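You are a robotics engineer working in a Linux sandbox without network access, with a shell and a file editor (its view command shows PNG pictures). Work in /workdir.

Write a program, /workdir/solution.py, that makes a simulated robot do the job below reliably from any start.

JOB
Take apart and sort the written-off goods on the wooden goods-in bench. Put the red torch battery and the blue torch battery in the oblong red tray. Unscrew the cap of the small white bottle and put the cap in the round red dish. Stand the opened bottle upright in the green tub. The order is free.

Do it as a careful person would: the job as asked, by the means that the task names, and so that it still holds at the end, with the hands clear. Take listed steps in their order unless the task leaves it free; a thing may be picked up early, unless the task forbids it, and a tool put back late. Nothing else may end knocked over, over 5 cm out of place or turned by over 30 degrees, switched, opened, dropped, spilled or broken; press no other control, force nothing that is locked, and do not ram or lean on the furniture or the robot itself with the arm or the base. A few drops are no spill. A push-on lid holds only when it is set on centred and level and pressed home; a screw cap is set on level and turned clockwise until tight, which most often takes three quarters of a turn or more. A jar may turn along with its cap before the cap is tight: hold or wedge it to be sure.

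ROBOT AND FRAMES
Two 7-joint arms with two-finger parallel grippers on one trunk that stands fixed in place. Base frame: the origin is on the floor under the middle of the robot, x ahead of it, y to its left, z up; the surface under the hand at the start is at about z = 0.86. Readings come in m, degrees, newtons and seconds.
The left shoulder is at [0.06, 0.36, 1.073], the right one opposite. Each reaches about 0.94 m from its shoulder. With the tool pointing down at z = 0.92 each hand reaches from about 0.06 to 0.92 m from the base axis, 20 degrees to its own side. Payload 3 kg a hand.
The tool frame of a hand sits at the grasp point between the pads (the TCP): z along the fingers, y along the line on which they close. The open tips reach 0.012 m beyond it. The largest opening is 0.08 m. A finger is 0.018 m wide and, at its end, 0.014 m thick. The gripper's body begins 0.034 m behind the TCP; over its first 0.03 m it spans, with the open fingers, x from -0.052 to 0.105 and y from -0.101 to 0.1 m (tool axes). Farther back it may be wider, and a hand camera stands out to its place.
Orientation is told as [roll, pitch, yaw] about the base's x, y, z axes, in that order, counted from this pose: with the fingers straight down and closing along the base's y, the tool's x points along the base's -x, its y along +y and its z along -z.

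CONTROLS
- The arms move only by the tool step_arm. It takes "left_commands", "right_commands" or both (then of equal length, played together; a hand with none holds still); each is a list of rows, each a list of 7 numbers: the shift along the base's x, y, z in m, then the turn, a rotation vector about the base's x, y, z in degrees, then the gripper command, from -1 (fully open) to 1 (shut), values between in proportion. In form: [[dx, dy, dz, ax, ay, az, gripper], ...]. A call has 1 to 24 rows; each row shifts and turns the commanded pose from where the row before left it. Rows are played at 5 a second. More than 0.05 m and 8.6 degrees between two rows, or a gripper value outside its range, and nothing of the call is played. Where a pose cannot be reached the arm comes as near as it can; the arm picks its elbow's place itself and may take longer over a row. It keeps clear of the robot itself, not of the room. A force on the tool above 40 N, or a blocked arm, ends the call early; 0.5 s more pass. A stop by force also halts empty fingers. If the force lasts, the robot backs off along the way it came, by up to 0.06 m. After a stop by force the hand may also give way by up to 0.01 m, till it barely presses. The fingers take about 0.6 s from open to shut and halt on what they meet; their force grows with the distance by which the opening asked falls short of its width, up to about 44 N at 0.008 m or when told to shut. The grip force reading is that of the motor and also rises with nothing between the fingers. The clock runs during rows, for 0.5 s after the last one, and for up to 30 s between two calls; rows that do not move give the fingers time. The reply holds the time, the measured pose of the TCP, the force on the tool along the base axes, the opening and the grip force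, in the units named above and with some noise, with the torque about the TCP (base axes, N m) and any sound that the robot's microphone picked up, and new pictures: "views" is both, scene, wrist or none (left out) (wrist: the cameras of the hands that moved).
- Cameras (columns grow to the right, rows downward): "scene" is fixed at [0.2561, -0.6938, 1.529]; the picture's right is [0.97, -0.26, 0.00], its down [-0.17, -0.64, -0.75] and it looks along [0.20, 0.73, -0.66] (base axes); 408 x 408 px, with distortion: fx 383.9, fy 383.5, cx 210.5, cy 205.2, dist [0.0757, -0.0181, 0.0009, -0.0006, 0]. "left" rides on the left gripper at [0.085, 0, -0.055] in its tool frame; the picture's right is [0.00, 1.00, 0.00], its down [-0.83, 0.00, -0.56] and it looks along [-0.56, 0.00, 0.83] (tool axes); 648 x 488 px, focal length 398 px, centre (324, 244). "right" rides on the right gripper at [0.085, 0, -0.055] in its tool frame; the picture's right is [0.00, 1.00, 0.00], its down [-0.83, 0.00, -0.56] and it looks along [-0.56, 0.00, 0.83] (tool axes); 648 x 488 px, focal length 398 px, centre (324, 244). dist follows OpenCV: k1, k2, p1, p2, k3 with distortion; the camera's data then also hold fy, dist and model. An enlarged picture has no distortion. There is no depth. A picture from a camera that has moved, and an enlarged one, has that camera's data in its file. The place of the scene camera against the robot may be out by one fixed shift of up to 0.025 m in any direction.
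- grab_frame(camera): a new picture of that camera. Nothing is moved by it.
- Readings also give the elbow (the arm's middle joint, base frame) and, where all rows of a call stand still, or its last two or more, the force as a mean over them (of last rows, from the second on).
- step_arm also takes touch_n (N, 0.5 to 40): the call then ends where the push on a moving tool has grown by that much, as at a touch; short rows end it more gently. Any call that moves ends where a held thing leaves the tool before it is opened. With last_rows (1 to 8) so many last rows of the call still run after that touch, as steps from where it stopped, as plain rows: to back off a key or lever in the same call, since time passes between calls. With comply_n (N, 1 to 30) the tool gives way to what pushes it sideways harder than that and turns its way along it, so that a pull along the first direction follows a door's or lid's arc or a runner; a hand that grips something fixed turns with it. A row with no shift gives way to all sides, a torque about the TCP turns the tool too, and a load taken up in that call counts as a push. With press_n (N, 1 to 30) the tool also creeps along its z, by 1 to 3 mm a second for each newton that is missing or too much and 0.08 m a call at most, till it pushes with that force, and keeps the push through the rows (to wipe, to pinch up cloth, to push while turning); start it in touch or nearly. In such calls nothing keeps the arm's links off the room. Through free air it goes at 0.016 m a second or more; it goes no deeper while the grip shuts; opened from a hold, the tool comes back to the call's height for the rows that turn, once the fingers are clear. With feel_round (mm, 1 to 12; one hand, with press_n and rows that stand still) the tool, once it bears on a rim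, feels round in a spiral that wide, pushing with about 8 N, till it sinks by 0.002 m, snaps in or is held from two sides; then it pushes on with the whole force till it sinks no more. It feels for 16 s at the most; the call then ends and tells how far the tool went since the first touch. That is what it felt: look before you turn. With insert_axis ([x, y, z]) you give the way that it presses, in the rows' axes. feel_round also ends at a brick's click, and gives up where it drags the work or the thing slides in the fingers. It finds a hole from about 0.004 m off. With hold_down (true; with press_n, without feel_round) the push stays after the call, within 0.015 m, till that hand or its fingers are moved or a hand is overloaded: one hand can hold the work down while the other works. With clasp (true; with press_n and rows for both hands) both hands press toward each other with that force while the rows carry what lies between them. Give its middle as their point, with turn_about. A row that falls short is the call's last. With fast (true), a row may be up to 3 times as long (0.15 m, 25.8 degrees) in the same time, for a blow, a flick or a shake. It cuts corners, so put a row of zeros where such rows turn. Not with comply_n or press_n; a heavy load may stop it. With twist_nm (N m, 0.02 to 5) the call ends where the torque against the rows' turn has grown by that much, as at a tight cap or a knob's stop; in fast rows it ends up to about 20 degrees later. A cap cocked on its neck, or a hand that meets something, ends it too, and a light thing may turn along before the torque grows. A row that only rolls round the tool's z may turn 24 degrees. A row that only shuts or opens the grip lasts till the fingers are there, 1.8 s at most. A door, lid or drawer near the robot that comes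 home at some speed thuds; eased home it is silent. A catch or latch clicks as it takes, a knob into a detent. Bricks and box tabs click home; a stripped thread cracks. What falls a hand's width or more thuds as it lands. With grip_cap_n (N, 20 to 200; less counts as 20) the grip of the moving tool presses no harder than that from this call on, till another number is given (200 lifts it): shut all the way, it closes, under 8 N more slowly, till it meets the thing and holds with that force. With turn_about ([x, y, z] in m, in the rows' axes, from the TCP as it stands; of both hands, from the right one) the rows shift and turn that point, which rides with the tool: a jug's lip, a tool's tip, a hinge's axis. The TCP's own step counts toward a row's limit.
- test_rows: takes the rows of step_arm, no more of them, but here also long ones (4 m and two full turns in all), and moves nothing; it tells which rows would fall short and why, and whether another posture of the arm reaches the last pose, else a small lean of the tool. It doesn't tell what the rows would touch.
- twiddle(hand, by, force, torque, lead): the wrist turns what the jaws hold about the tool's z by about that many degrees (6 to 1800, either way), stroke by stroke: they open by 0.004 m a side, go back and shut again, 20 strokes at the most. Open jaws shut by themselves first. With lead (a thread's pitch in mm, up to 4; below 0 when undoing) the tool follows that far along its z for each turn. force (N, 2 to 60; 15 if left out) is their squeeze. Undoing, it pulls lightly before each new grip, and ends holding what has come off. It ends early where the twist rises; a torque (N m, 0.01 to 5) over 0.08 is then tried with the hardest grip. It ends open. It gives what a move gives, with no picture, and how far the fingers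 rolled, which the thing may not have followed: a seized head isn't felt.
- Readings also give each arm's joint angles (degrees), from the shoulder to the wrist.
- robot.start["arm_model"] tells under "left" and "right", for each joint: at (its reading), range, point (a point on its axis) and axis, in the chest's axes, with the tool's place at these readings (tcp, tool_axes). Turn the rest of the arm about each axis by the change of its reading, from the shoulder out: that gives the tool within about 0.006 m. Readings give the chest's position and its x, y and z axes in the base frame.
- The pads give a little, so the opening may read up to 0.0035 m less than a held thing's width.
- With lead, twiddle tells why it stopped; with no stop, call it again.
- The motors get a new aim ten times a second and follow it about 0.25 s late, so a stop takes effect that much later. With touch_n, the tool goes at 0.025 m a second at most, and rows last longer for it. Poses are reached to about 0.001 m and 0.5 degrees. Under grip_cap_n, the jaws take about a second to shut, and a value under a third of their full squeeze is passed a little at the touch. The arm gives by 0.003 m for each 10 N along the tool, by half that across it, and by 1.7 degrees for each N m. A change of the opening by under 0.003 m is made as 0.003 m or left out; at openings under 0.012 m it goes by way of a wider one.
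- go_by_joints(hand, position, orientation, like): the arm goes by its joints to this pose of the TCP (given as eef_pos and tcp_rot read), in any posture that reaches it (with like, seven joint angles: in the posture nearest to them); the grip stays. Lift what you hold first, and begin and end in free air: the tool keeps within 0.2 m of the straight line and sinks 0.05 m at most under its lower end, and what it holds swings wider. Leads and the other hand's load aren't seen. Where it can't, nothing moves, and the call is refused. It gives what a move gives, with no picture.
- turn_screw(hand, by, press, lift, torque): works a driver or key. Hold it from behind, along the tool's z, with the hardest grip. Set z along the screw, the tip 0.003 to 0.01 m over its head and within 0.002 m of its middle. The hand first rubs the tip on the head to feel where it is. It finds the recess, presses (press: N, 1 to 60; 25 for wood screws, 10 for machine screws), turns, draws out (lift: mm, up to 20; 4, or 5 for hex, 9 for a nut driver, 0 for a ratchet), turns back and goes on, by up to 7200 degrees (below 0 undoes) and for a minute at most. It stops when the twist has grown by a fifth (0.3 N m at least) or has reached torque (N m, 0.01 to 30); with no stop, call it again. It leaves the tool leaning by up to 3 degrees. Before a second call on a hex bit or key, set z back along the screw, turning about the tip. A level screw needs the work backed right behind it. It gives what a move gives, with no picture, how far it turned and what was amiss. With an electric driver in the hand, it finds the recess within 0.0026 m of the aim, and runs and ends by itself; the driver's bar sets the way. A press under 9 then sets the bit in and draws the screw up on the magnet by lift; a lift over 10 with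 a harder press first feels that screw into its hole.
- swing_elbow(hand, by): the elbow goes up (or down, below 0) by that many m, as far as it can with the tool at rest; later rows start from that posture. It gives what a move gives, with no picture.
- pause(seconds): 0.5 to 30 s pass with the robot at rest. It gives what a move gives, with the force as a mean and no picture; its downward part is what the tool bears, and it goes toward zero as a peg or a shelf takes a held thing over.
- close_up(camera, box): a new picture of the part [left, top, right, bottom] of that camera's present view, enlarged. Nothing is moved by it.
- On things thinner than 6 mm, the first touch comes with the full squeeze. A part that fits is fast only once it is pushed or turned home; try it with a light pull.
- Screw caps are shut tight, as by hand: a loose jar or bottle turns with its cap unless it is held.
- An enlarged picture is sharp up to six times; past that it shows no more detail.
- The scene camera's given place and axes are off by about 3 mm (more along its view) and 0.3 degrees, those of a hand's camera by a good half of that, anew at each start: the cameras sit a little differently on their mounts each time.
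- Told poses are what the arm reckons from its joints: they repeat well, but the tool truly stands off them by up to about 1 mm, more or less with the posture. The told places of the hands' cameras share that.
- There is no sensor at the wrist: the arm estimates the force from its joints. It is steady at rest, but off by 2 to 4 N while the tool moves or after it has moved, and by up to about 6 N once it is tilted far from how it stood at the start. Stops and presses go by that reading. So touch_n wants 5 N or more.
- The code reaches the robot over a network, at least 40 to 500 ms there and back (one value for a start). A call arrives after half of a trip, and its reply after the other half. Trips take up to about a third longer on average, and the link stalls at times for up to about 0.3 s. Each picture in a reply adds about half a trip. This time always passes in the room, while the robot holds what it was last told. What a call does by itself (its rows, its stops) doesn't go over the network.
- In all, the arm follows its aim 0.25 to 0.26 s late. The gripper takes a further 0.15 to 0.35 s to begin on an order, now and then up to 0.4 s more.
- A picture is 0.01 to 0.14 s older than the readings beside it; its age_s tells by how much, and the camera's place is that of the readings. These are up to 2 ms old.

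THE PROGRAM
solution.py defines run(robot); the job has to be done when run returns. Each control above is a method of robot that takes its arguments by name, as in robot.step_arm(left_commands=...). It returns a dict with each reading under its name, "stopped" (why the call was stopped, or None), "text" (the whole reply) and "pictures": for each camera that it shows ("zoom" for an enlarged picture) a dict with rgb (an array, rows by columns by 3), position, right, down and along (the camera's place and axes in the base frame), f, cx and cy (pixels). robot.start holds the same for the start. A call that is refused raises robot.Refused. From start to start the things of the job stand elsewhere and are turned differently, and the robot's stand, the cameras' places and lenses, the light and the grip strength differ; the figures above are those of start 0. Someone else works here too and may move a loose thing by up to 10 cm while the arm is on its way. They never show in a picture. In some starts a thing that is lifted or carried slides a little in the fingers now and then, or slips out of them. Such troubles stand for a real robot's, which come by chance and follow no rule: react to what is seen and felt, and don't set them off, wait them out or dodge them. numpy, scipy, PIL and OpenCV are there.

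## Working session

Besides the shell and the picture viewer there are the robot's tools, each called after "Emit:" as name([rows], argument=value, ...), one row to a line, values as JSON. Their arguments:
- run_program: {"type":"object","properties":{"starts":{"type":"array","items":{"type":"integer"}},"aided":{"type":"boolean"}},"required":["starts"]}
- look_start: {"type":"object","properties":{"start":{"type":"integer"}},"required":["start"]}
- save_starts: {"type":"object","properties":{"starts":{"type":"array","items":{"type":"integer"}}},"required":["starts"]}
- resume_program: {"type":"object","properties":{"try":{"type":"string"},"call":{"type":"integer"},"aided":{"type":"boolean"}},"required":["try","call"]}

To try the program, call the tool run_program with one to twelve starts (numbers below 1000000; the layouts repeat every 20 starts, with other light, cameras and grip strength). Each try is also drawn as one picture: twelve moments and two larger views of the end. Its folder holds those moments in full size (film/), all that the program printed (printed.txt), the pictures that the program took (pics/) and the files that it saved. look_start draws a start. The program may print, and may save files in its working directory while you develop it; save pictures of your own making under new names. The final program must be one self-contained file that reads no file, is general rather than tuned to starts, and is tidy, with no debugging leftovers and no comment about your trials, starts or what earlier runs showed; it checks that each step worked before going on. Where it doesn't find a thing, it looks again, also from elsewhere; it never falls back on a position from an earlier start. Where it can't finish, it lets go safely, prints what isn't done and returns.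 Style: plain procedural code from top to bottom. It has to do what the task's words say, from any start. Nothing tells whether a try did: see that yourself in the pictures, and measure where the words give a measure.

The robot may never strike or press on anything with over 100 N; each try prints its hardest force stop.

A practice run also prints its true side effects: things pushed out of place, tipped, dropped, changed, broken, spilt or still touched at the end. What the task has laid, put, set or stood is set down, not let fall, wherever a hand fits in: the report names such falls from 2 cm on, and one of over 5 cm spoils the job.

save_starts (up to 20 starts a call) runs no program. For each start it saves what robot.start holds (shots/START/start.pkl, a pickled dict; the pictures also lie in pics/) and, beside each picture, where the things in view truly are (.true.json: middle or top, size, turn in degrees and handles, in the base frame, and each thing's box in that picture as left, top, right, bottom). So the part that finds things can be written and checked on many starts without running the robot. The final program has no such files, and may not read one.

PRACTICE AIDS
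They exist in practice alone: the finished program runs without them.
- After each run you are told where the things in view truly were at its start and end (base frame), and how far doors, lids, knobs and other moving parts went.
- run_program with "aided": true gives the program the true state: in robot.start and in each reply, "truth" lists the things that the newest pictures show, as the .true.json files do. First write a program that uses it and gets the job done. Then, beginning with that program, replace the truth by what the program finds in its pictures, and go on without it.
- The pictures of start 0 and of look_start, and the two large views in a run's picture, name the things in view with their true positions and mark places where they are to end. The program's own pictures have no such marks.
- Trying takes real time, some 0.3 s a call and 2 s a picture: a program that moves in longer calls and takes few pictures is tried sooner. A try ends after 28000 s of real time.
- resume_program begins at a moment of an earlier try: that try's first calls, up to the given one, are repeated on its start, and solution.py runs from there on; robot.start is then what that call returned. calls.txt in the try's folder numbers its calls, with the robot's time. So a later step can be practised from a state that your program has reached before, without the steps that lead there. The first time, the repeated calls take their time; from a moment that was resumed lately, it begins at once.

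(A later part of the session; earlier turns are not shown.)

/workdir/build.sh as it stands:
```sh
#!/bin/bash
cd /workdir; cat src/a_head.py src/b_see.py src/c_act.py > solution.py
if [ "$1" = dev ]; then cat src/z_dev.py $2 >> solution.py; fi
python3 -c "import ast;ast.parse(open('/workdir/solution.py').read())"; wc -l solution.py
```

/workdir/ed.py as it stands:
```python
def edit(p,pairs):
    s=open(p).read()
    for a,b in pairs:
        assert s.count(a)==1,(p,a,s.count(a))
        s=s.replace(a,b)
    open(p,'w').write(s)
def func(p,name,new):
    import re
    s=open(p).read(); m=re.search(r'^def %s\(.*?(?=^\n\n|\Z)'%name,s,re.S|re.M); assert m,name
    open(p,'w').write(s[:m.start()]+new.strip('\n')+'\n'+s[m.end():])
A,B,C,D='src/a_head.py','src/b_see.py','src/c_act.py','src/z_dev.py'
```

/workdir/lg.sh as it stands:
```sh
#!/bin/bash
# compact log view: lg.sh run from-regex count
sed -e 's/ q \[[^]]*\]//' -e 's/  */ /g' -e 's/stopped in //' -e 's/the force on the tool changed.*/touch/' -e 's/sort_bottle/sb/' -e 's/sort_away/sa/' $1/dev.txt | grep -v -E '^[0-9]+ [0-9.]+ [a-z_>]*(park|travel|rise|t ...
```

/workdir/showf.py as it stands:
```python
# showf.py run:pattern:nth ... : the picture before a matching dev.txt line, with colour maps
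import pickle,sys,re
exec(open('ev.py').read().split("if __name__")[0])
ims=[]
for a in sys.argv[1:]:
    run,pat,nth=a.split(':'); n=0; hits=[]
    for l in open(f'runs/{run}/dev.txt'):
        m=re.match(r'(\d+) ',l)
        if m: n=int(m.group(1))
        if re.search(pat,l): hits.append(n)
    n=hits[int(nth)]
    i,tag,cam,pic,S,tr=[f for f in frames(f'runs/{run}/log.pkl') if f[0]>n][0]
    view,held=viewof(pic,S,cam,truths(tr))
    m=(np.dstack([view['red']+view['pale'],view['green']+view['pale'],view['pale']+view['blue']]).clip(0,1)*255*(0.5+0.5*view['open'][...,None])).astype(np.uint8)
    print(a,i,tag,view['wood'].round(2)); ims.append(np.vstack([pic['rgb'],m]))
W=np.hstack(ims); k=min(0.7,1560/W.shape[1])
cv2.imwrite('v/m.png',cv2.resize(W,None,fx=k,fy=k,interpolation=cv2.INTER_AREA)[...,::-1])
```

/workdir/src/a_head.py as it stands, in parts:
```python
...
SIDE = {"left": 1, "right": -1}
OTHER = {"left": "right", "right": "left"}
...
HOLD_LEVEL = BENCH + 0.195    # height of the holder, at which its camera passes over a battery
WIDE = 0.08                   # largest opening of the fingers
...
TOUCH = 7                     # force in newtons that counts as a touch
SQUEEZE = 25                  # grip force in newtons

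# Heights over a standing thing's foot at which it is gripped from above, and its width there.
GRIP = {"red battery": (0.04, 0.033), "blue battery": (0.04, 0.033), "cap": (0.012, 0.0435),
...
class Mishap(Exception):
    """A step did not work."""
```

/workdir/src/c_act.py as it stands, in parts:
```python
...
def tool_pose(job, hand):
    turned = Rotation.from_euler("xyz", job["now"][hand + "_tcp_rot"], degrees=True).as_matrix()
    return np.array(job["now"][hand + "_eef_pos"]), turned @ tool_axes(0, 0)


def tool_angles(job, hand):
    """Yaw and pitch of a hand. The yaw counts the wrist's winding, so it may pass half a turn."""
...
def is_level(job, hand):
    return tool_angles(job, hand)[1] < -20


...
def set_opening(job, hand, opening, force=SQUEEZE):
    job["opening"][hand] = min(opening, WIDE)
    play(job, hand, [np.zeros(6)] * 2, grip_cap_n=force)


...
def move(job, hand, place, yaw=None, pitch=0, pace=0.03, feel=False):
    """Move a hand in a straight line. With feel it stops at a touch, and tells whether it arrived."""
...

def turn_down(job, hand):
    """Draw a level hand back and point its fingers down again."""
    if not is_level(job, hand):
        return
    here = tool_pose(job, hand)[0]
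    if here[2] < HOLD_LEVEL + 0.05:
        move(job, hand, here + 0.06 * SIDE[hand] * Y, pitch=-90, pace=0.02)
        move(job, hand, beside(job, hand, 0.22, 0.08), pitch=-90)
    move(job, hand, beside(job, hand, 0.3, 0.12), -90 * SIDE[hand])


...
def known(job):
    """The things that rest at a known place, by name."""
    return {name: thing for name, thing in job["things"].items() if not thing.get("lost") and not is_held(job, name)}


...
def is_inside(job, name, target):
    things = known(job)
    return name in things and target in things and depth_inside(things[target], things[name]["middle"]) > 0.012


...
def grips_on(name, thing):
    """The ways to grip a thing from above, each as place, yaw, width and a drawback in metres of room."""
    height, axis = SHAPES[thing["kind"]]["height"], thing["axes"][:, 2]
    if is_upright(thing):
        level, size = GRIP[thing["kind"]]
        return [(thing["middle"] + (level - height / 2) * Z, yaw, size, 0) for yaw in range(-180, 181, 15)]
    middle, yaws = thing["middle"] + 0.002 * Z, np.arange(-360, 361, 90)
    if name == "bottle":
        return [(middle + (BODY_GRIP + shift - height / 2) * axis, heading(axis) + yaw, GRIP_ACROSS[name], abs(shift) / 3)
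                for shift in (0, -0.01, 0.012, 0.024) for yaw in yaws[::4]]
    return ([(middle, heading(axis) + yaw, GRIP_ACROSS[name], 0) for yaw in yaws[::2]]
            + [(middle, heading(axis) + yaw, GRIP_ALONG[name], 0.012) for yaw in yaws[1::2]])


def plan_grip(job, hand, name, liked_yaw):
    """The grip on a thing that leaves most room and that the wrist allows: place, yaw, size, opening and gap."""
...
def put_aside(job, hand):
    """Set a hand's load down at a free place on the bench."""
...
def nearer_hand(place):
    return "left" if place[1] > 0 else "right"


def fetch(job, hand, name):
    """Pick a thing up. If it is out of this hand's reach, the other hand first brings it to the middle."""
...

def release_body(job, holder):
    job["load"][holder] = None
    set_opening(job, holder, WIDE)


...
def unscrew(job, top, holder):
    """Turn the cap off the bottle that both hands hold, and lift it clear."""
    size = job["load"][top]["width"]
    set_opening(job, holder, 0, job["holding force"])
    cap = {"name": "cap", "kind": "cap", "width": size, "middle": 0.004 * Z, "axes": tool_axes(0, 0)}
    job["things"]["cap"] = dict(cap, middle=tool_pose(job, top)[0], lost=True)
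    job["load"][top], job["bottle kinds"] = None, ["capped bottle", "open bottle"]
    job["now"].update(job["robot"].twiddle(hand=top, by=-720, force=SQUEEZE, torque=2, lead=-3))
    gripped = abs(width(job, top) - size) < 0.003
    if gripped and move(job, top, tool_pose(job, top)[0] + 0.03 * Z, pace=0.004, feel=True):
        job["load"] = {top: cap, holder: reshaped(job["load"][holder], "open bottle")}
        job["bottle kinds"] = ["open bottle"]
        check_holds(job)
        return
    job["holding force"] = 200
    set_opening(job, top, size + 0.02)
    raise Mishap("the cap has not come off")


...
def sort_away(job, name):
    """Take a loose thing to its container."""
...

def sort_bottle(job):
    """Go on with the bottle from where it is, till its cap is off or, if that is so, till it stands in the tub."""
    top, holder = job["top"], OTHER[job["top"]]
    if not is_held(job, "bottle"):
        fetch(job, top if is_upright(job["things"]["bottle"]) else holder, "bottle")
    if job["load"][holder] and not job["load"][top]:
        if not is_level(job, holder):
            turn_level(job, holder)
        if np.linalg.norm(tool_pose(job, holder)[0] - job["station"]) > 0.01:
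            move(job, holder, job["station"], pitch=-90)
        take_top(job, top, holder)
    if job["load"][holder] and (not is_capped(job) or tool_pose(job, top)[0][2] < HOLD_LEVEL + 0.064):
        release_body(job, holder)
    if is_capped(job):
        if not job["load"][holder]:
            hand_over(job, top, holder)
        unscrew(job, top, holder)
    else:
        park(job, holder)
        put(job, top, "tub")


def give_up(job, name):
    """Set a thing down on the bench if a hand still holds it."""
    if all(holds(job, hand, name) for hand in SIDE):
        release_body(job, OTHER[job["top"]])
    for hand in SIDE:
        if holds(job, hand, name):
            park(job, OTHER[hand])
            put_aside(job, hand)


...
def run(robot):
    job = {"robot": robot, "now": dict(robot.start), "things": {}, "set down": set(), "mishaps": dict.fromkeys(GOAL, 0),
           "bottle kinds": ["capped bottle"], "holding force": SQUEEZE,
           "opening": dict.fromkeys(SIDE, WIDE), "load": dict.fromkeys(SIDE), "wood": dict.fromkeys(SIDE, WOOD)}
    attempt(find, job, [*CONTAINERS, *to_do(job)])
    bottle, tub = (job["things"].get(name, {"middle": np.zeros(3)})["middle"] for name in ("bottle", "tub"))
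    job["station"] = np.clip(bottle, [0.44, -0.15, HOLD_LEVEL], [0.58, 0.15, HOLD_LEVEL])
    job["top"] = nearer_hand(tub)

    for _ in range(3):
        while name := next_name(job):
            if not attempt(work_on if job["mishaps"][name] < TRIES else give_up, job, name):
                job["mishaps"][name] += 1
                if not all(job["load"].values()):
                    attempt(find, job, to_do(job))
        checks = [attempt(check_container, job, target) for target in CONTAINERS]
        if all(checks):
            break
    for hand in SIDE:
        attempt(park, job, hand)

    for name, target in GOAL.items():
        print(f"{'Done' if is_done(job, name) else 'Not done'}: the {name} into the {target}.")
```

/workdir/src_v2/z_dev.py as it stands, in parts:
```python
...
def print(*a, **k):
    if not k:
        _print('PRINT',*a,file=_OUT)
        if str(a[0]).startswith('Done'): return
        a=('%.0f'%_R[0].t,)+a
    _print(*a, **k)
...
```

```bash
cd /workdir && python3 - <<'E'
from ed import *
edit(A,[("SQUEEZE = 25                  # grip force in newtons\n","SQUEEZE = 25                  # grip force in newtons\nFULL_FORCE = 200              # grip force that keeps the bottle from turning with its cap\n")])
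edit(C,[("[1] < -20","[1] < -45"),
('''def turn_down(job, hand):
    """Draw a level hand back and point its fingers down again."""
    if not is_level(job, hand):
        return
    here = tool_pose(job, hand)[0]
    if here[2] < HOLD_LEVEL + 0.05:
        move(job, hand, here + 0.06 * SIDE[hand] * Y, pitch=-90, pace=0.02)
''','''def draw_back(job, hand):
    """Draw a level hand back, by feel, from where the bottle is opened. Tells whether it came free."""
    here = tool_pose(job, hand)[0]
    way = 0.06 - SIDE[hand] * (here - job["station"])[1]
    return way < 0.005 or move(job, hand, here + way * SIDE[hand] * Y, pitch=-90, pace=0.005, feel=True)


def turn_down(job, hand):
    """Draw a level hand back and point its fingers down again."""
    if not is_level(job, hand):
        return
    if tool_pose(job, hand)[0][2] < HOLD_LEVEL + 0.05:
        if not draw_back(job, hand):
            raise Mishap(f"the {hand} hand is caught on something")
'''),
('''def release_body(job, holder):
    job["load"][holder] = None
    set_opening(job, holder, WIDE)
''','''def release_body(job, top, holder):
    """The holder lets go of the bottle and draws back. If a pad catches on the bottle, the top hand twists that free."""
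    job["load"][holder] = None
    set_opening(job, holder, WIDE)
    for twist in (-30, 60, -30):
        if draw_back(job, holder):
            break
        move(job, top, tool_pose(job, top)[0], tool_angles(job, top)[0] + twist)
'''),
('set_opening(job, holder, 0, job["holding force"])','set_opening(job, holder, 0, FULL_FORCE)'),
('    job["holding force"] = 200\n',''),
('        release_body(job, holder)\n    if is_capped','        release_body(job, top, holder)\n    if is_capped'),
('release_body(job, OTHER[job["top"]])','release_body(job, job["top"], OTHER[job["top"]])'),
('''"bottle kinds": ["capped bottle"], "holding force": SQUEEZE,
           "opening"''','''"bottle kinds": ["capped bottle"],
           "opening"'''),
])
E
./lg.sh runs/012_start7 INJECT 45
```

```text
INJECT ('red battery', 'at', -0.03, 0.0, 0.1, 30, 30) left
130 231.4 sa>put L [0.4995, 0.3014, 0.999] yaw 30 F [0.1, -0.7, 0.6] w 0.0797 g 0.0 
131 236.2 sa>put L [0.4995, 0.3014, 0.999] yaw 30 F [0.2, -0.7, 0.6] w 0.0 g 25.8 
PRINT Mishap: the red battery slipped out of the left hand.
 note red battery [0.498 0.328 0.8804] L35 0.61 err [-6 -3 -1] tilt 90
 note red battery [0.5015 0.3325 0.8804] L40 0.66 err [-2 2 -1] tilt 90
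 note red battery -
 note red battery -
 note red battery -
 note red battery -
 note red battery -
 note red battery [0.5025 0.33 0.8804] L45 0.67 err [-1 -1 -1] tilt 90
 note red battery -
 track red battery [0.4985 0.33 0.8804] L44 0.66 err [-5 -1 -1] tilt 90 off 4.0
170 296.2 fetch>pick>aim L [0.4981, 0.33, 1.0701] yaw 44 F [-0.8, -0.1, 0.6] w 0.0549 g 0.1 
171 301.6 fetch>pick>come_down L [0.4978, 0.3303, 0.9548] yaw 44 F [0.6, 1.0, 0.7] w 0.0434 g 0.0 
172 302.8 fetch>pick>come_down L [0.498, 0.3301, 0.9404] yaw 44 F [-0.3, -0.5, -0.8] w 0.0434 g 0.0 
 track red battery [0.5015 0.33 0.8804] L41 0.63 err [-2 -1 -1] tilt 90 off 3.0
175 304.8 fetch>pick>aim L [0.5014, 0.3296, 0.9405] yaw 42 F [-0.2, 0.5, -0.1] w 0.0434 g 0.1 
176 307.5 fetch>pick>come_down L [0.5009, 0.33, 0.9006] yaw 42 F [-1.0, 0.8, 0.1] w 0.0434 g 0.0 STOP row 10 (left hand): touch
PRINT Mishap: the red battery could not be reached without touching something.
 note red battery [0.494 0.343 0.8804] L0 0.59 err [-10 11 -1] tilt 90
 note red battery [0.5015 0.332 0.8804] L40 0.67 err [-2 0 -1] tilt 90
 note red battery -
 note red battery -
 note red battery -
 note red battery -
 note red battery -
 note red battery [0.502 0.331 0.8804] L39 0.69 err [-2 -1 -1] tilt 90
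 note red battery -
 track red battery [0.505 0.331 0.8804] L39 0.69 err [ 1 -1 -1] tilt 90 off 3.0
217 373.4 fetch>pick>aim L [0.5051, 0.3306, 1.0703] yaw -140 F [-0.5, 1.5, -0.7] w 0.0549 g 0.1 
218 378.8 fetch>pick>come_down L [0.5053, 0.3309, 0.9546] yaw -140 F [0.4, 0.5, -2.1] w 0.0418 g 0.0 
219 380.0 fetch>pick>come_down L [0.5055, 0.3308, 0.9404] yaw -140 F [-0.7, -0.4, 0.3] w 0.0418 g 0.0 
 track red battery [0.507 0.331 0.8804] L38 0.62 err [ 3 -1 -1] tilt 90 off 2.0
222 382.0 fetch>pick>aim L [0.5068, 0.3309, 0.9406] yaw -141 F [-1.9, 1.4, -0.1] w 0.0418 g 0.0 
223 384.7 fetch>pick>come_down L [0.5068, 0.3313, 0.8997] yaw -141 F [-1.2, 1.4, 0.3] w 0.0418 g 0.1 STOP row 10 (left hand): touch
PRINT Mishap: the red battery could not be reached without touching something.
 note red battery [0.502 0.3325 0.8804] L45 0.68 err [-2 1 -1] tilt 90
 note red battery -
 note red battery -
 note red battery -
 note red battery -
 note red battery -
 note red battery -
```

```bash
cd /workdir && python3 showf.py '012_start7:track red battery .*L44:0' '012_start7:track red battery .*L41:0'; grep -E 'track tray|track blue' runs/012_start7/dev.txt | head -12
```

```text
012_start7:track red battery .*L44:0 169 fetch>pick>aim [ 0.24 -0.38]
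012_start7:track red battery .*L41:0 174 fetch>pick>aim [ 0.22 -0.36]
     track blue battery [0.588  0.11   0.8892] U 0.94 err [-2  0 -1] tilt 0 off 0.5
     track blue battery [0.5885 0.111  0.8892] U 0.86 err [-1  1 -1] tilt 0 off 1.1
     track tray [0.529 0.299 0.882] U 0.68 err [-1 -1  0] tilt 0 off 1.1
     track tray [0.529 0.302 0.882] U 0.63 err [-1  2  0] tilt 0 off 3.0
     track tray [0.53   0.3015 0.882 ] U 0.85 err [0 2 0] tilt 0 off 1.1
     track blue battery [0.5434 0.2976 0.8932] U 0.8 err [-2 -1 -1] tilt 0 off 0.7
     track tray [0.528  0.3075 0.882 ] U 0.85 err [0 1 0] tilt 0 off 6.3
     track blue battery [0.5544 0.2931 0.8932] U 0.81 err [-1 -1 -1] tilt 0 off 11.9
```

View /workdir/v/m.png

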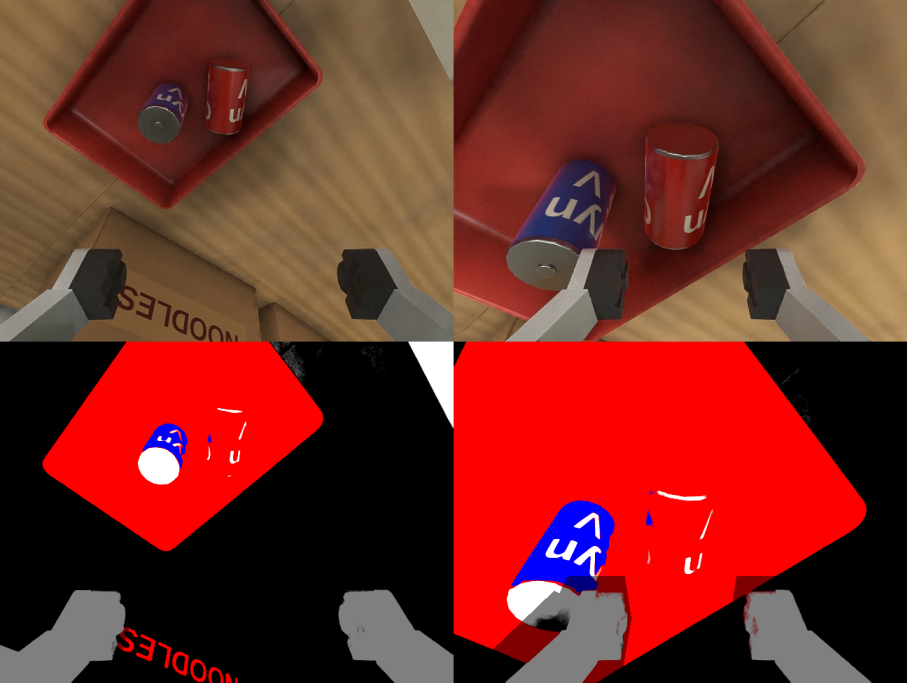

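```bash
cd /workdir && python3 - <<'E'
from ed import *
edit(C,[('''def sort_bottle(job):''','''def make_room(job, name):
    """Take away a battery that leaves a hand no room to grip this thing: into the tray, or out of it."""
    hand = nearer_hand(job["things"][name]["middle"])
    gap = plan_grip(job, hand, name, 0)["gap"]
    for other in (other for other in known(job) if "battery" in other and other != name):
        rest = {key: thing for key, thing in job["things"].items() if key != other}
        if gap >= min(0, plan_grip(dict(job, things=rest), hand, name, 0)["gap"] - 0.003):
            continue
        if is_inside(job, other, "tray"):
            fetch(job, hand, other)
            put_aside(job, hand)
        else:
            sort_away(job, other)
        return


def sort_bottle(job):'''),
('''        return
    if name == "bottle":
        sort_bottle(job)''','''        return
    if not any(job["load"].values()):
        make_room(job, name)
    if name == "bottle":
        sort_bottle(job)''')])
E
cat > t_s.py <<'E'
_SCEN={7:('red battery','at',-0.03,0.0,0.1,30,30),9:('capped',0.0,-0.09,0.06,-70,-18),4:('capped',0.03,0.03,0.07,20,25),16:('bottle','at',0.0,0.0,0.075,0,-15)}
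E
cat t_base.py t_s.py > /tmp/t.py; ./build.sh dev /tmp/t.py
```

```text
1169 solution.py
```

Emit:
run_program(starts=[12,7,9,4,16,11], aided=true)

```text
start 12: the program ran to its end; ended at 287 s after 167 calls; force stops 0; side effects: none; picture: runs/016_start12/film.png
truly, at the start (base frame, m): torch battery middle [0.47, 0.2, 0.89], turned 180.0 degrees; faulty goods tray top [0.53, 0.4, 0.864], turned 180.0 degrees; torch battery middle [0.59, 0.21, 0.89], turned 180.0 degrees; pill bottle middle [0.57, 0.05, 0.908], turned 180.0 degrees; ball dish top [0.55, -0.15, 0.864], turned 180.0 degrees; food waste tub top [0.72, -0.15, 0.863], turned 180.0 degrees; faulty goods tray middle [0.53, 0.4, 0.882], turned 180.0 degrees; lid middle [0.57, 0.05, 0.95], turned 180.0 degrees; ball dish middle [0.55, -0.15, 0.878], turned 180.0 degrees; food waste tub middle [0.72, -0.15, 0.89], turned 180.0 degrees; rubber stamp middle [0.8, 0.0, 0.899], turned -90.0 degrees; delivery note middle [0.75, 0.19, 0.86], turned -94.0 degrees; can press ram middle [0.769, -0.5, 1.091], slid to 0.0 (shut 0.0, open 0.105)
truly, at the end (base frame, m): torch battery middle [0.486, 0.401, 0.894], turned 180.0 degrees; faulty goods tray top [0.53, 0.4, 0.864], turned 180.0 degrees; torch battery middle [0.547, 0.403, 0.894], turned 174.0 degrees; pill bottle middle [0.721, -0.149, 0.912], turned -179.0 degrees; ball dish top [0.55, -0.15, 0.864], turned 180.0 degrees; food waste tub top [0.72, -0.15, 0.863], turned 180.0 degrees; faulty goods tray middle [0.53, 0.4, 0.882], turned 180.0 degrees
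truly, parts that move: can press ram slides from 0 (shut) to 105 (open) mm: 0 at the start, 0 to 0 on the way, 0 at the end; can press lever turns from 0 (shut) to 135 (open) degrees: 0 at the start, 0 to 0 on the way, 0 at the end
0 scenario None
175 Mishap: the blue battery is not where it was expected.

start 7: the program ran to its end; ended at 609 s after 362 calls; force stops 0; side effects: cell red was dropped, not set down; torch battery was let fall 8 cm into its place; picture: runs/016_start7/film.png
truly, at the start (base frame, m): torch battery middle [0.47, 0.1, 0.89], turned 180.0 degrees; faulty goods tray top [0.53, 0.3, 0.864], turned -180.0 degrees; torch battery middle [0.59, 0.11, 0.89], turned 180.0 degrees; pill bottle middle [0.57, -0.05, 0.908], turned -180.0 degrees; ball dish top [0.55, -0.25, 0.864], turned 180.0 degrees; food waste tub top [0.72, -0.25, 0.863], turned -180.0 degrees; faulty goods tray middle [0.53, 0.3, 0.882], turned -180.0 degrees; ball dish middle [0.55, -0.25, 0.878], turned 180.0 degrees; lid middle [0.57, -0.05, 0.95], turned 180.0 degrees; food waste tub middle [0.72, -0.25, 0.89], turned -180.0 degrees; can press ram middle [0.769, -0.6, 1.091], slid to 0.0 (shut 0.0, open 0.105); empty carton middle [0.8, 0.47, 0.95], turned -87.0 degrees; delivery note middle [0.75, 0.09, 0.86], turned -94.0 degrees
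truly, at the end (base frame, m): torch battery middle [0.538, 0.309, 0.881], turned -90.0 degrees; faulty goods tray top [0.527, 0.308, 0.864], turned 176.0 degrees; torch battery middle [0.483, 0.313, 0.894], turned -135.0 degrees; pill bottle middle [0.722, -0.25, 0.912], turned 180.0 degrees; ball dish top [0.55, -0.25, 0.864], turned 180.0 degrees; faulty goods tray middle [0.527, 0.308, 0.882], turned 176.0 degrees
truly, parts that move: can press ram slides from 0 (shut) to 105 (open) mm: 0 at the start, 0 to 0 on the way, 0 at the end; can press lever turns from 0 (shut) to 135 (open) degrees: 0 at the start, 0 to 0 on the way, 0 at the end
0 scenario ('red battery', 'at', -0.03, 0.0, 0.1, 30, 30)
237 Mishap: the red battery slipped out of the left hand.
347 Mishap: the red battery could not be reached without touching something.

start 9: the program ran to its end; ended at 572 s after 348 calls; force stops 0; side effects: pill bottle tipped; pill bottle was dropped, not set down; picture: runs/016_start9/film.png
truly, at the start (base frame, m): torch battery middle [0.42, 0.05, 0.89], turned 180.0 degrees; faulty goods tray top [0.48, 0.25, 0.864], turned -180.0 degrees; torch battery middle [0.54, 0.06, 0.89], turned 180.0 degrees; pill bottle middle [0.52, -0.1, 0.908], turned -180.0 degrees; ball dish top [0.5, -0.3, 0.864], turned 180.0 degrees; food waste tub top [0.67, -0.3, 0.863], turned -180.0 degrees; lid middle [0.52, -0.1, 0.95], turned 180.0 degrees; ball dish middle [0.5, -0.3, 0.878], turned 180.0 degrees; food waste tub middle [0.67, -0.3, 0.89], turned -180.0 degrees; rubber stamp middle [0.75, -0.15, 0.899], turned -90.0 degrees; faulty goods tray middle [0.48, 0.25, 0.882], turned -180.0 degrees; delivery note middle [0.7, 0.04, 0.86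], turned -94.0 degrees; empty carton middle [0.75, 0.42, 0.95], turned -87.0 degrees; can press ram middle [0.719, -0.65, 1.091], slid to 0.0 (shut 0.0, open 0.105)
truly, at the end (base frame, m): torch battery middle [0.438, 0.248, 0.894], turned 180.0 degrees; faulty goods tray top [0.48, 0.25, 0.864], turned -180.0 degrees; torch battery middle [0.498, 0.246, 0.894], turned 180.0 degrees; pill bottle middle [0.532, -0.244, 0.901], turned 135.0 degrees; ball dish top [0.491, -0.329, 0.864], turned -179.0 degrees; food waste tub top [0.67, -0.3, 0.863], turned -180.0 degrees; lid middle [0.516, -0.28, 0.917], turned 135.0 degrees; ball dish middle [0.491, -0.329, 0.878], turned -179.0 degrees; faulty goods tray middle [0.48, 0.25, 0.882], turned -180.0 degrees
truly, parts that move: can press ram slides from 0 (shut) to 105 (open) mm: 0 at the start, 0 to 0 on the way, 0 at the end
0 scenario ('capped', 0.0, -0.09, 0.06, -70, -18)
49 Mishap: the bottle slipped out of the right hand.
103 Mishap: the bottle is not to be seen.
157 Mishap: the bottle is not to be seen.
232 Mishap: the bottle could not be reached without touching something.
389 Mishap: the bottle could not be reached without touching something.
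428 Mishap: the bottle could not be reached without touching something.
466 Mishap: the bottle could not be reached without touching something.
506 Mishap: the bottle could not be reached without touching something.
544 Mishap: the bottle could not be reached without touching something.
572 Not done: the bottle into the tub.
572 Not done: the cap into the dish.

start 4: the program ran to its end; ended at 353 s after 180 calls; force stops 0; side effects: none; picture: runs/016_start4/film.png
truly, at the start (base frame, m): torch battery middle [0.37, 0.1, 0.89], turned 180.0 degrees; faulty goods tray top [0.43, 0.3, 0.864], turned 180.0 degrees; torch battery middle [0.49, 0.11, 0.89], turned 180.0 degrees; pill bottle middle [0.47, -0.05, 0.908], turned 180.0 degrees; ball dish top [0.45, -0.25, 0.864], turned 180.0 degrees; food waste tub top [0.62, -0.25, 0.863], turned 180.0 degrees; lid middle [0.47, -0.05, 0.95], turned 180.0 degrees; food waste tub middle [0.62, -0.25, 0.89], turned 180.0 degrees; ball dish middle [0.45, -0.25, 0.878], turned 180.0 degrees; rubber stamp middle [0.7, -0.1, 0.899], turned -90.0 degrees; faulty goods tray middle [0.43, 0.3, 0.882], turned 180.0 degrees; empty carton middle [0.7, 0.47, 0.95], turned -87.0 degrees; delivery note middle [0.65, 0.09, 0.86], turned -94.0 degrees; can press ram middle [0.669, -0.6, 1.091], slid to 0.0 (shut 0.0, open 0.105)
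truly, at the end (base frame, m): torch battery middle [0.386, 0.299, 0.894], turned 180.0 degrees; faulty goods tray top [0.43, 0.3, 0.864], turned 180.0 degrees; torch battery middle [0.448, 0.298, 0.894], turned 180.0 degrees; pill bottle middle [0.621, -0.252, 0.912], turned 171.0 degrees; ball dish top [0.45, -0.25, 0.864], turned 180.0 degrees; food waste tub top [0.62, -0.25, 0.863], turned 180.0 degrees; faulty goods tray middle [0.43, 0.3, 0.882], turned 180.0 degrees; can press ram middle [0.669, -0.6, 1.091], slid to 0.0 (shut 0.0, open 0.105); lid middle [0.449, -0.251, 0.873], turned -8.0 degrees; ball dish middle [0.45, -0.25, 0.878], turned 180.0 degrees
truly, parts that move: can press ram slides from 0 (shut) to 105 (open) mm: 0 at the start, 0 to 0 on the way, 0 at the end
0 scenario ('capped', 0.03, 0.03, 0.07, 20, 25)
52 Mishap: the bottle slipped out of the right hand.

start 16: the program ran to its end; ended at 314 s after 188 calls; force stops 0; side effects: none; picture: runs/016_start16/film.png
truly, at the start (base frame, m): torch battery middle [0.37, 0.1, 0.89], turned 180.0 degrees; faulty goods tray top [0.43, 0.3, 0.864], turned 180.0 degrees; torch battery middle [0.49, 0.11, 0.89], turned 180.0 degrees; pill bottle middle [0.47, -0.05, 0.908], turned 180.0 degrees; ball dish top [0.45, -0.25, 0.864], turned 180.0 degrees; food waste tub top [0.62, -0.25, 0.863], turned 180.0 degrees; food waste tub middle [0.62, -0.25, 0.89], turned 180.0 degrees; faulty goods tray middle [0.43, 0.3, 0.882], turned 180.0 degrees; rubber stamp middle [0.7, -0.1, 0.899], turned -90.0 degrees; empty carton middle [0.7, 0.47, 0.95], turned -87.0 degrees; lid middle [0.47, -0.05, 0.95], turned 180.0 degrees; delivery note middle [0.65, 0.09, 0.86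], turned -94.0 degrees; ball dish middle [0.45, -0.25, 0.878], turned 180.0 degrees
truly, at the end (base frame, m): torch battery middle [0.386, 0.303, 0.894], turned 180.0 degrees; faulty goods tray top [0.43, 0.3, 0.864], turned 180.0 degrees; torch battery middle [0.445, 0.302, 0.894], turned 171.0 degrees; pill bottle middle [0.622, -0.252, 0.912], turned 178.0 degrees; ball dish top [0.45, -0.25, 0.864], turned 180.0 degrees; food waste tub top [0.624, -0.251, 0.863], turned -180.0 degrees; faulty goods tray middle [0.43, 0.3, 0.882], turned 180.0 degrees; can press ram middle [0.669, -0.6, 1.091], slid to 0.0 (shut 0.0, open 0.105); lid middle [0.45, -0.249, 0.873], turned 0.0 degrees; ball dish middle [0.45, -0.25, 0.878], turned 180.0 degrees
truly, parts that move: can press ram slides from 0 (shut) to 105 (open) mm: 0 at the start, 0 to 0 on the way, 0 at the end
0 scenario ('bottle', 'at', 0.0, 0.0, 0.075, 0, -15)
141 Mishap: the bottle slipped out of the right hand.
201 Mishap: the blue battery is not where it was expected.

start 11: the program ran to its end; ended at 1276 s after 721 calls; force stops 0; side effects: pill bottle tipped; picture: runs/016_start11/film.png
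truly, at the start (base frame, m): torch battery middle [0.37, 0.05, 0.89], turned 180.0 degrees; faulty goods tray top [0.43, 0.25, 0.864], turned -180.0 degrees; torch battery middle [0.49, 0.06, 0.89], turned 180.0 degrees; pill bottle middle [0.47, -0.1, 0.908], turned -180.0 degrees; ball dish top [0.45, -0.3, 0.864], turned 180.0 degrees; food waste tub top [0.62, -0.3, 0.863], turned -180.0 degrees; faulty goods tray middle [0.43, 0.25, 0.882], turned -180.0 degrees; food waste tub middle [0.62, -0.3, 0.89], turned -180.0 degrees; lid middle [0.47, -0.1, 0.95], turned 180.0 degrees; ball dish middle [0.45, -0.3, 0.878], turned 180.0 degrees; delivery note middle [0.65, 0.04, 0.86], turned -94.0 degrees; rubber stamp middle [0.7, -0.15, 0.899], turned -90.0 degrees; can press ram middle [0.669, -0.65, 1.091], slid to 0.0 (shut 0.0, open 0.105); empty carton middle [0.7, 0.42, 0.95], turned -87.0 degrees; can press lever middle [0.765, -0.673, 1.202], turned to 0.0 degrees (shut 0.0, open 135.0)
truly, at the end (base frame, m): torch battery middle [0.386, 0.25, 0.894], turned -180.0 degrees; faulty goods tray top [0.43, 0.25, 0.864], turned 180.0 degrees; torch battery middle [0.444, 0.252, 0.894], turned -179.0 degrees; ball dish top [0.45, -0.3, 0.864], turned 180.0 degrees; food waste tub top [0.62, -0.3, 0.863], turned -180.0 degrees; lid middle [0.446, -0.301, 0.873], turned -15.0 degrees; ball dish middle [0.45, -0.3, 0.878], turned 180.0 degrees; faulty goods tray middle [0.43, 0.25, 0.882], turned 180.0 degrees; can press ram middle [0.669, -0.65, 1.091], slid to 0.0 (shut 0.0, open 0.105)
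truly, parts that move: can press ram slides from 0 (shut) to 105 (open) mm: 0 at the start, 0 to 0 on the way, 0 at the end; can press lever turns from 0 (shut) to 135 (open) degrees: 0 at the start, 0 to 0 on the way, 0 at the end
0 scenario None
140 Mishap: the bottle slipped out of the right hand.
198 Mishap: the bottle is not to be seen.
258 Mishap: the bottle is not to be seen.
317 Mishap: the bottle is not to be seen.
378 Mishap: the bottle is not to be seen.
441 Mishap: the bottle is not to be seen.
475 Mishap: the blue battery slipped out of the left hand.
542 Mishap: the bottle is not to be seen.
712 Mishap: the bottle is not to be seen.
772 Mishap: the bottle is not to be seen.
831 Mishap: the bottle is not to be seen.
892 Mishap: the bottle is not to be seen.
956 Mishap: the bottle is not to be seen.
1018 Mishap: the bottle is not to be seen.
1076 Mishap: the bottle is not to be seen.
1138 Mishap: the bottle is not to be seen.
1198 Mishap: the bottle is not to be seen.
1260 Mishap: the bottle is not to be seen.
1276 Not done: the bottle into the tub.
```

```bash
cd /workdir && grep -n -B16 -A14 'slipped out of the right' runs/016_start11/dev.txt | sed -e 's/ q \[[^]]*\]//' -e 's/  */ /g' | cut -c1-230; python3 - <<'E'
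import pickle
L=pickle.load(open('/workdir/runs/016_start11/log.pkl','rb'))
last=None
for i,(w,r) in enumerate(L[:140]):
    for t in r.get('truth',[]) or []:
        if t['name']=='pill bottle' and 'centre' in t:
            s=(t['centre'],t['yaw'],t['tilt'])
            if s!=last and i>50: print(i,w,s)
            last=s
E
```

```text
48-47 107.6 put>let_go>rise R [0.4471, -0.3007, 0.9923] yaw 0 F [-1.2, -1.5, -1.4] w 0.0521 g 0.0 
49-48 109.9 put>confirm>rise R [0.4464, -0.3008, 1.1499] yaw 0 F [-1.8, -1.5, -0.8] w 0.0521 g 0.0 
50-49 111.3 confirm>look_into>travel R [0.4471, -0.3009, 1.1496] yaw 0 F [-0.9, 0.0, -0.9] w 0.08 g 0.1 
51- track dish [ 0.4475 -0.301 0.8775] U 0.93 err [-2 -1 -1] tilt 0 off 0.5
52- track cap [ 0.4435 -0.3018 0.872 ] U 0.98 err [-3 -1 -1] tilt 0 off 4.2
53-52 114.8 sort_bottle>take_top>travel R [0.4666, -0.1005, 1.1958] yaw 0 F [-1.0, 0.2, 0.4] w 0.08 g 0.1 
54- in holder bottle [ 0.4672 -0.103 1.073 ] U 0.77 err [ 0 -1 -1] tilt 1 axis [0.01 0.02 1. ]
55-55 118.0 sort_bottle>take_top R [0.4675, -0.1021, 1.1515] yaw 0 F [-2.2, 0.0, -0.3] w 0.0701 g 0.0 
56-56 120.1 sort_bottle>take_top R [0.4681, -0.1016, 1.1201] yaw 0 F [-2.8, 0.9, 0.1] w 0.067 g 0.0 
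57-57 122.5 sort_bottle>take_top>close_on R [0.4677, -0.1023, 1.1205] yaw 0 F [-1.8, 0.2, 0.8] w 0.0378 g 24.8 
58-59 125.2 sort_bottle>release_body L [0.4671, -0.0991, 1.0554] yaw 9 F [-1.3, -0.9, -1.7] w 0.0797 g 0.2 
59-60 128.3 sort_bottle>release_body>draw_back L [0.4667, -0.0418, 1.0558] yaw 9 F [-1.9, -1.5, -1.5] w 0.0797 g 0.1 
60-61 130.2 sort_bottle>park>turn_down L [0.4675, 0.1186, 1.1347] yaw -22 F [-1.7, -2.7, -2.0] w 0.0797 g 0.0 
61-62 133.6 sort_bottle>park>turn_down L [0.468, 0.1998, 1.1748] yaw -90 F [0.2, -0.4, 0.8] w 0.0797 g 0.0 
62-63 136.9 sort_bottle>park>travel L [0.33, 0.4188, 1.2508] yaw 0 F [0.1, -0.9, -0.1] w 0.0797 g 0.0 
63-64 138.2 put>look_into>travel R [0.5152, -0.1645, 1.1046] yaw 0 F [-2.7, 1.4, -0.8] w 0.022 g 0.1 ## heard: thud STOP stopped in row 3 (right hand): the held thing left the tool; the commanded 
64:PRINT Mishap: the bottle slipped out of the right hand.
65-66 142.7 find>travel R [0.4152, -0.2837, 1.2104] yaw 0 F [-0.1, -1.0, -0.4] w 0.08 g 0.0 ## heard: thud, thud, thud, thud
66- note bottle -
67-69 146.8 find>park>travel R [0.3296, -0.4206, 1.2491] yaw 0 F [0.4, 1.0, -0.3] w 0.08 g 0.1 
68-70 149.1 find>travel L [0.3299, 0.2193, 1.2703] yaw 0 F [-0.7, -0.8, 0.5] w 0.0797 g 0.1 
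69-73 152.6 find>park>travel L [0.3297, 0.4202, 1.2503] yaw 0 F [0.0, -0.8, -0.1] w 0.0797 g 0.0 
70-74 155.4 find>travel R [0.3292, -0.2207, 1.2709] yaw 0 F [-0.9, 0.0, -0.3] w 0.08 g 0.1 
71- note bottle -
72- note bottle -
73-77 160.5 find>park>travel R [0.3302, -0.4208, 1.2494] yaw 0 F [-2.2, 0.5, -0.3] w 0.08 g 0.1 
74-78 163.8 find>travel L [0.3294, 0.0492, 1.2204] yaw 0 F [0.0, -0.8, 0.3] w 0.0797 g 0.1 
75-81 168.5 find>park>travel L [0.3295, 0.4203, 1.2497] yaw 0 F [-0.6, -1.1, 1.0] w 0.0797 g 0.0 
76-82 171.8 find>travel R [0.3298, -0.0491, 1.22] yaw 0 F [-0.2, -2.2, -0.2] w 0.08 g 0.1 
77- note bottle -
78- note bottle -
52 sort_bottle>take_top>travel ([0.467, -0.103, 1.079], -173.0, 1)
53 take_top>see_in_holder>see_in_holder ([0.467, -0.102, 1.079], -173.0, 1)
57 sort_bottle>take_top>close_on ([0.467, -0.103, 1.079], -173.0, 0)
58 sort_bottle>take_top>close_on ([0.467, -0.102, 1.079], -173.0, 0)
59 sort_bottle>release_body ([0.467, -0.103, 1.076], -170.0, 2)
60 sort_bottle>release_body>draw_back ([0.467, -0.103, 1.077], -170.0, 2)
61 sort_bottle>park>turn_down ([0.467, -0.103, 1.076], -170.0, 2)
62 sort_bottle>park>turn_down ([0.467, -0.103, 1.077], -170.0, 2)
64 put>look_into>travel ([0.436, -0.056, 0.895], -155.0, 81)
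65 put>look_into>travel ([0.27, -0.138, 0.886], -152.0, 90)
66 find>travel ([0.07, -0.18, 0.071], 132.0, 91)
```

View /workdir/runs/016_start11/film.png

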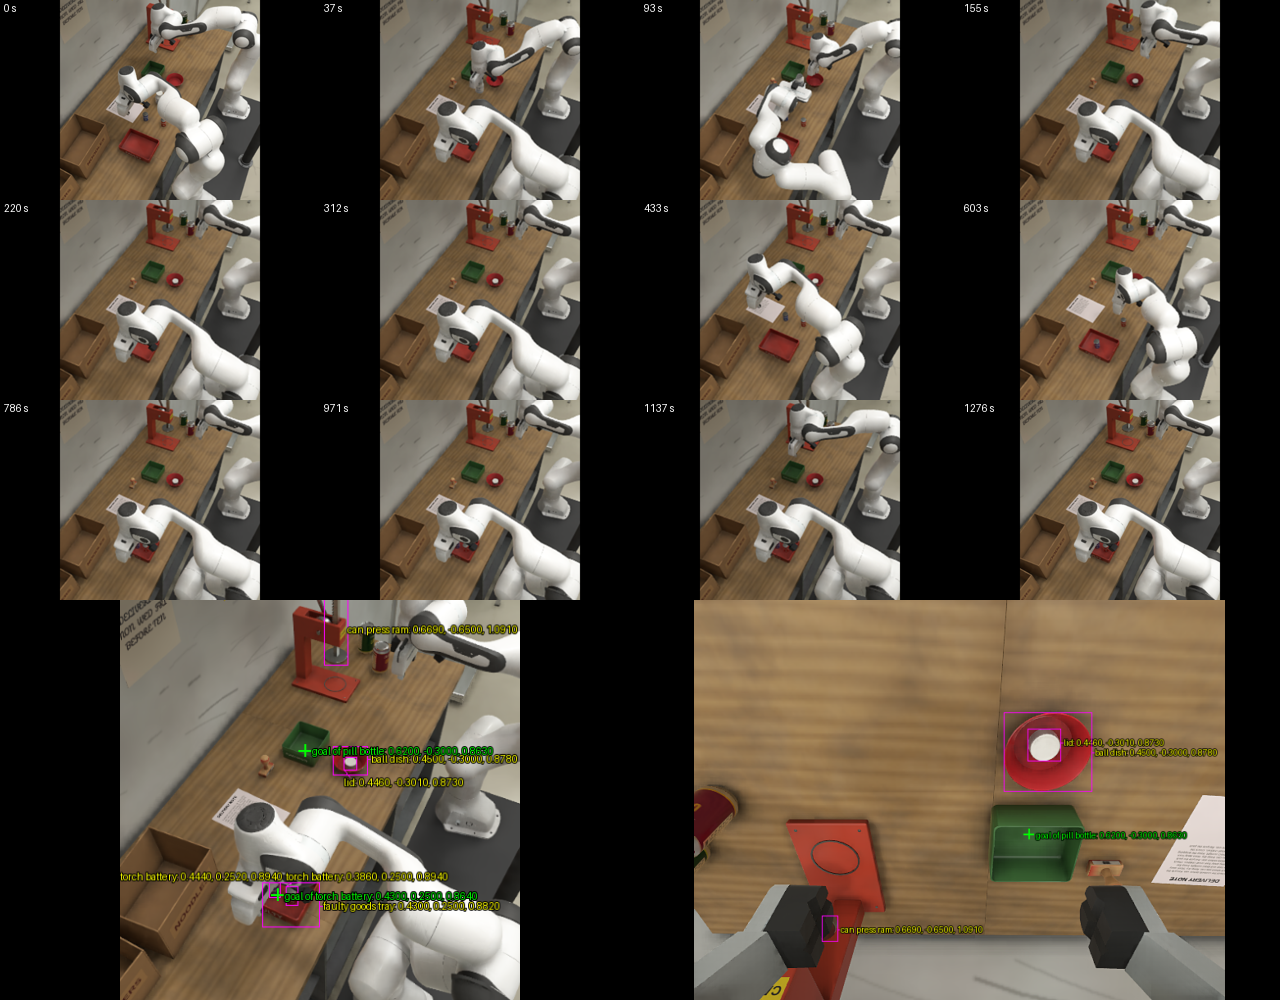

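```bash
cd /workdir && python3 - <<'E'
import pickle,glob,numpy as np
def bot(r):
    for t in r.get('truth',[]) or []:
        if t['name']=='pill bottle' and 'centre' in t: return t
for f in sorted(glob.glob('runs/0*/log.pkl')):
    if f<'runs/009': continue
    try: L=pickle.load(open(f,'rb'))
    except Exception as e: continue
    for i,(w,r) in enumerate(L):
        if w.endswith('release_body') and 'right_eef_pos' in r and not L[i-1][0].endswith('release_body'):
            p=L[i-1][1]; s=''
            for q in (p,r,L[i+2][1]):
                b=bot(q)
                if b and 'right_eef_pos' in q: s+=' | dz %.0f w %.1f g %.0f tilt %d'%(1000*(q['right_eef_pos'][2]-b['centre'][2]+0.048),1000*q['right_gripper_width'],q['right_grasp_force'],b['tilt'])
            print(f[5:-8].ljust(12),s)
E
grep -l . runs/016_*/dev.txt | while read f; do echo $f; grep -E 'unscrew|release_body' $f | sed -e 's/ q \[[^]]*\]//' | cut -c1-140 | head -4; done
```

```text
009_start10   | dz 93 w 36.6 g 23 tilt 1 | dz 93 w 35.5 g 26 tilt 0 | dz 93 w 35.5 g 26 tilt 0
009_start2    | dz 92 w 36.7 g 24 tilt 1 | dz 92 w 35.9 g 24 tilt 0 | dz 93 w 35.9 g 25 tilt 0
009_start3    | dz 97 w 37.4 g 22 tilt 1 | dz 98 w 36.4 g 24 tilt 1 | dz 98 w 36.4 g 23 tilt 1
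009_start5    | dz 94 w 36.4 g 24 tilt 1 | dz 94 w 35.6 g 24 tilt 1 | dz 94 w 35.6 g 23 tilt 1
009_start8    | dz 93 w 36.7 g 26 tilt 0 | dz 93 w 35.6 g 24 tilt 0 | dz 93 w 35.6 g 24 tilt 0
009_start9    | dz 94 w 36.6 g 27 tilt 2 | dz 94 w 35.7 g 22 tilt 1 | dz 94 w 35.7 g 22 tilt 1
010_start10   | dz 93 w 36.6 g 22 tilt 0 | dz 93 w 35.5 g 24 tilt 0 | dz 93 w 35.5 g 24 tilt 0
010_start11   | dz 84 w 37.8 g 26 tilt 3 | dz 85 w 36.6 g 27 tilt 1 | dz 85 w 36.6 g 26 tilt 1
010_start13   | dz 95 w 36.6 g 21 tilt 0 | dz 96 w 35.4 g 24 tilt 0 | dz 95 w 35.4 g 24 tilt 0
010_start14   | dz 97 w 36.5 g 26 tilt 0 | dz 96 w 35.5 g 21 tilt 0 | dz 96 w 35.5 g 21 tilt 0
010_start3    | dz 98 w 36.4 g 23 tilt 1 | dz 99 w 35.4 g 25 tilt 1 | dz 98 w 35.4 g 26 tilt 1
010_start9    | dz 94 w 37.7 g 22 tilt 1 | dz 94 w 36.6 g 25 tilt 2 | dz 94 w 36.6 g 25 tilt 2
011_start0    | dz 96 w 37.0 g 24 tilt 4 | dz 96 w 35.4 g 25 tilt 2 | dz 96 w 35.4 g 25 tilt 2
011_start1    | dz 94 w 36.6 g 21 tilt 0 | dz 94 w 35.5 g 25 tilt 0 | dz 94 w 35.5 g 25 tilt 0
011_start2    | dz 92 w 37.4 g 25 tilt 0 | dz 92 w 36.7 g 21 tilt 1 | dz 92 w 36.7 g 21 tilt 1
011_start5    | dz 93 w 36.4 g 22 tilt 1 | dz 93 w 35.6 g 24 tilt 1 | dz 93 w 35.6 g 24 tilt 1
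011_start7    | dz 96 w 36.6 g 22 tilt 1 | dz 96 w 35.7 g 25 tilt 0 | dz 96 w 35.7 g 26 tilt 0
012_start0    | dz 94 w 36.5 g 22 tilt 1 | dz 95 w 35.6 g 25 tilt 1 | dz 95 w 35.6 g 24 tilt 1
012_start1    | dz 93 w 36.6 g 22 tilt 0 | dz 94 w 35.5 g 26 tilt 0 | dz 94 w 35.5 g 25 tilt 0
012_start12   | dz 92 w 37.1 g 21 tilt 0 | dz 92 w 36.8 g 27 tilt 1 | dz 93 w 36.5 g 26 tilt 3
012_start2    | dz 92 w 37.1 g 23 tilt 0 | dz 91 w 36.7 g 21 tilt 0 | dz 91 w 36.7 g 21 tilt 0
012_start2    | dz 92 w 37.1 g 24 tilt 0 | dz 92 w 37.4 g 26 tilt 0 | dz 92 w 37.4 g 25 tilt 0
012_start7    | dz 97 w 36.6 g 24 tilt 1 | dz 96 w 35.3 g 25 tilt 1 | dz 96 w 35.3 g 26 tilt 1
016_start11   | dz 89 w 37.8 g 25 tilt 0 | dz 92 w 36.0 g 25 tilt 2 | dz 92 w 36.0 g 25 tilt 2
016_start12   | dz 93 w 38.0 g 21 tilt 2 | dz 94 w 36.5 g 25 tilt 1 | dz 94 w 36.5 g 25 tilt 1
016_start16   | dz 92 w 37.7 g 24 tilt 0 | dz 92 w 36.7 g 24 tilt 0 | dz 92 w 36.7 g 25 tilt 0
016_start4    | dz 92 w 37.4 g 22 tilt 0 | dz 93 w 36.0 g 24 tilt 1 | dz 93 w 36.0 g 24 tilt 1
016_start7    | dz 97 w 37.8 g 22 tilt 1 | dz 97 w 36.6 g 26 tilt 1 | dz 97 w 36.6 g 26 tilt 1
runs/016_start11/dev.txt
31 55.8 sort_bottle>unscrew L [0.4672, -0.0993, 1.0546] yaw 15 F [-1.3, -1.9, -1.7] w 0.0493 g 41.1 
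32 80.0 sort_bottle>unscrew R [0.4673, -0.1023, 1.1333] yaw -140 F [-1.0, 0.0, -0.2] w 0.0434 g 22.7  ## fingers rolled: -400.0 ## strokes: 
33 82.2 sort_bottle>unscrew R [0.4671, -0.1023, 1.1639] yaw -140 F [0.4, -1.4, -1.1] w 0.0431 g 26.1 
59 125.2 sort_bottle>release_body L [0.4671, -0.0991, 1.0554] yaw 9 F [-1.3, -0.9, -1.7] w 0.0797 g 0.2 
runs/016_start12/dev.txt
31 55.7 sort_bottle>unscrew L [0.5652, 0.0531, 1.0555] yaw 60 F [1.5, -0.2, 0.7] w 0.0487 g 49.3 
32 80.1 sort_bottle>unscrew R [0.5658, 0.0501, 1.1336] yaw -110 F [-0.2, 3.4, -0.2] w 0.0432 g 21.2  ## fingers rolled: -430.0 ## strokes: 3
33 82.3 sort_bottle>unscrew R [0.5653, 0.0501, 1.1642] yaw -110 F [0.9, -0.1, -3.4] w 0.0432 g 21.3 
59 123.4 sort_bottle>release_body L [0.5653, 0.0534, 1.0558] yaw 62 F [0.5, -1.1, -0.5] w 0.0798 g 0.0 
runs/016_start16/dev.txt
31 54.3 sort_bottle>unscrew L [0.4699, -0.0498, 1.0546] yaw 169 F [-1.5, 1.1, 0.2] w 0.0493 g 38.9 
32 77.8 sort_bottle>unscrew R [0.4697, -0.0518, 1.1336] yaw -140 F [-1.2, -0.6, 1.5] w 0.0436 g 25.2  ## fingers rolled: -400.0 ## strokes: 
33 80.0 sort_bottle>unscrew R [0.4696, -0.0518, 1.1643] yaw -140 F [0.8, -0.6, -0.7] w 0.0436 g 25.2 
59 119.8 sort_bottle>release_body L [0.4695, -0.0498, 1.0555] yaw 145 F [0.0, 1.2, -0.4] w 0.08 g 0.0 
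runs/016_start4/dev.txt
56 113.2 sort_bottle>unscrew L [0.4694, -0.0521, 1.0537] yaw 83 F [5.0, 1.9, 2.8] w 0.0486 g 40.7 
57 137.1 sort_bottle>unscrew R [0.4696, -0.0547, 1.1363] yaw -140 F [0.7, -0.9, 0.4] w 0.0432 g 22.5  ## fingers rolled: -400.0 ## strokes: 
58 139.5 sort_bottle>unscrew R [0.4694, -0.0549, 1.1668] yaw -140 F [1.2, -1.0, 0.6] w 0.0432 g 21.5 
84 186.3 sort_bottle>release_body L [0.4691, -0.0522, 1.0541] yaw 163 F [4.1, 2.7, 3.6] w 0.0796 g 0.0 
runs/016_start7/dev.txt
31 53.2 sort_bottle>unscrew L [0.5685, -0.0455, 1.0551] yaw -57 F [-0.6, 1.0, -0.9] w 0.049 g 41.3 
32 77.2 sort_bottle>unscrew R [0.569, -0.0499, 1.1332] yaw -140 F [0.3, -0.3, -0.7] w 0.0437 g 22.8  ## fingers rolled: -400.0 ## strokes: 3
33 79.4 sort_bottle>unscrew R [0.5689, -0.0499, 1.1645] yaw -140 F [0.9, 0.6, -0.7] w 0.0437 g 22.2 
59 119.6 sort_bottle>release_body L [0.5687, -0.0458, 1.0555] yaw 1 F [-0.3, -0.4, -0.6] w 0.08 g 0.1 
runs/016_start9/dev.txt
```

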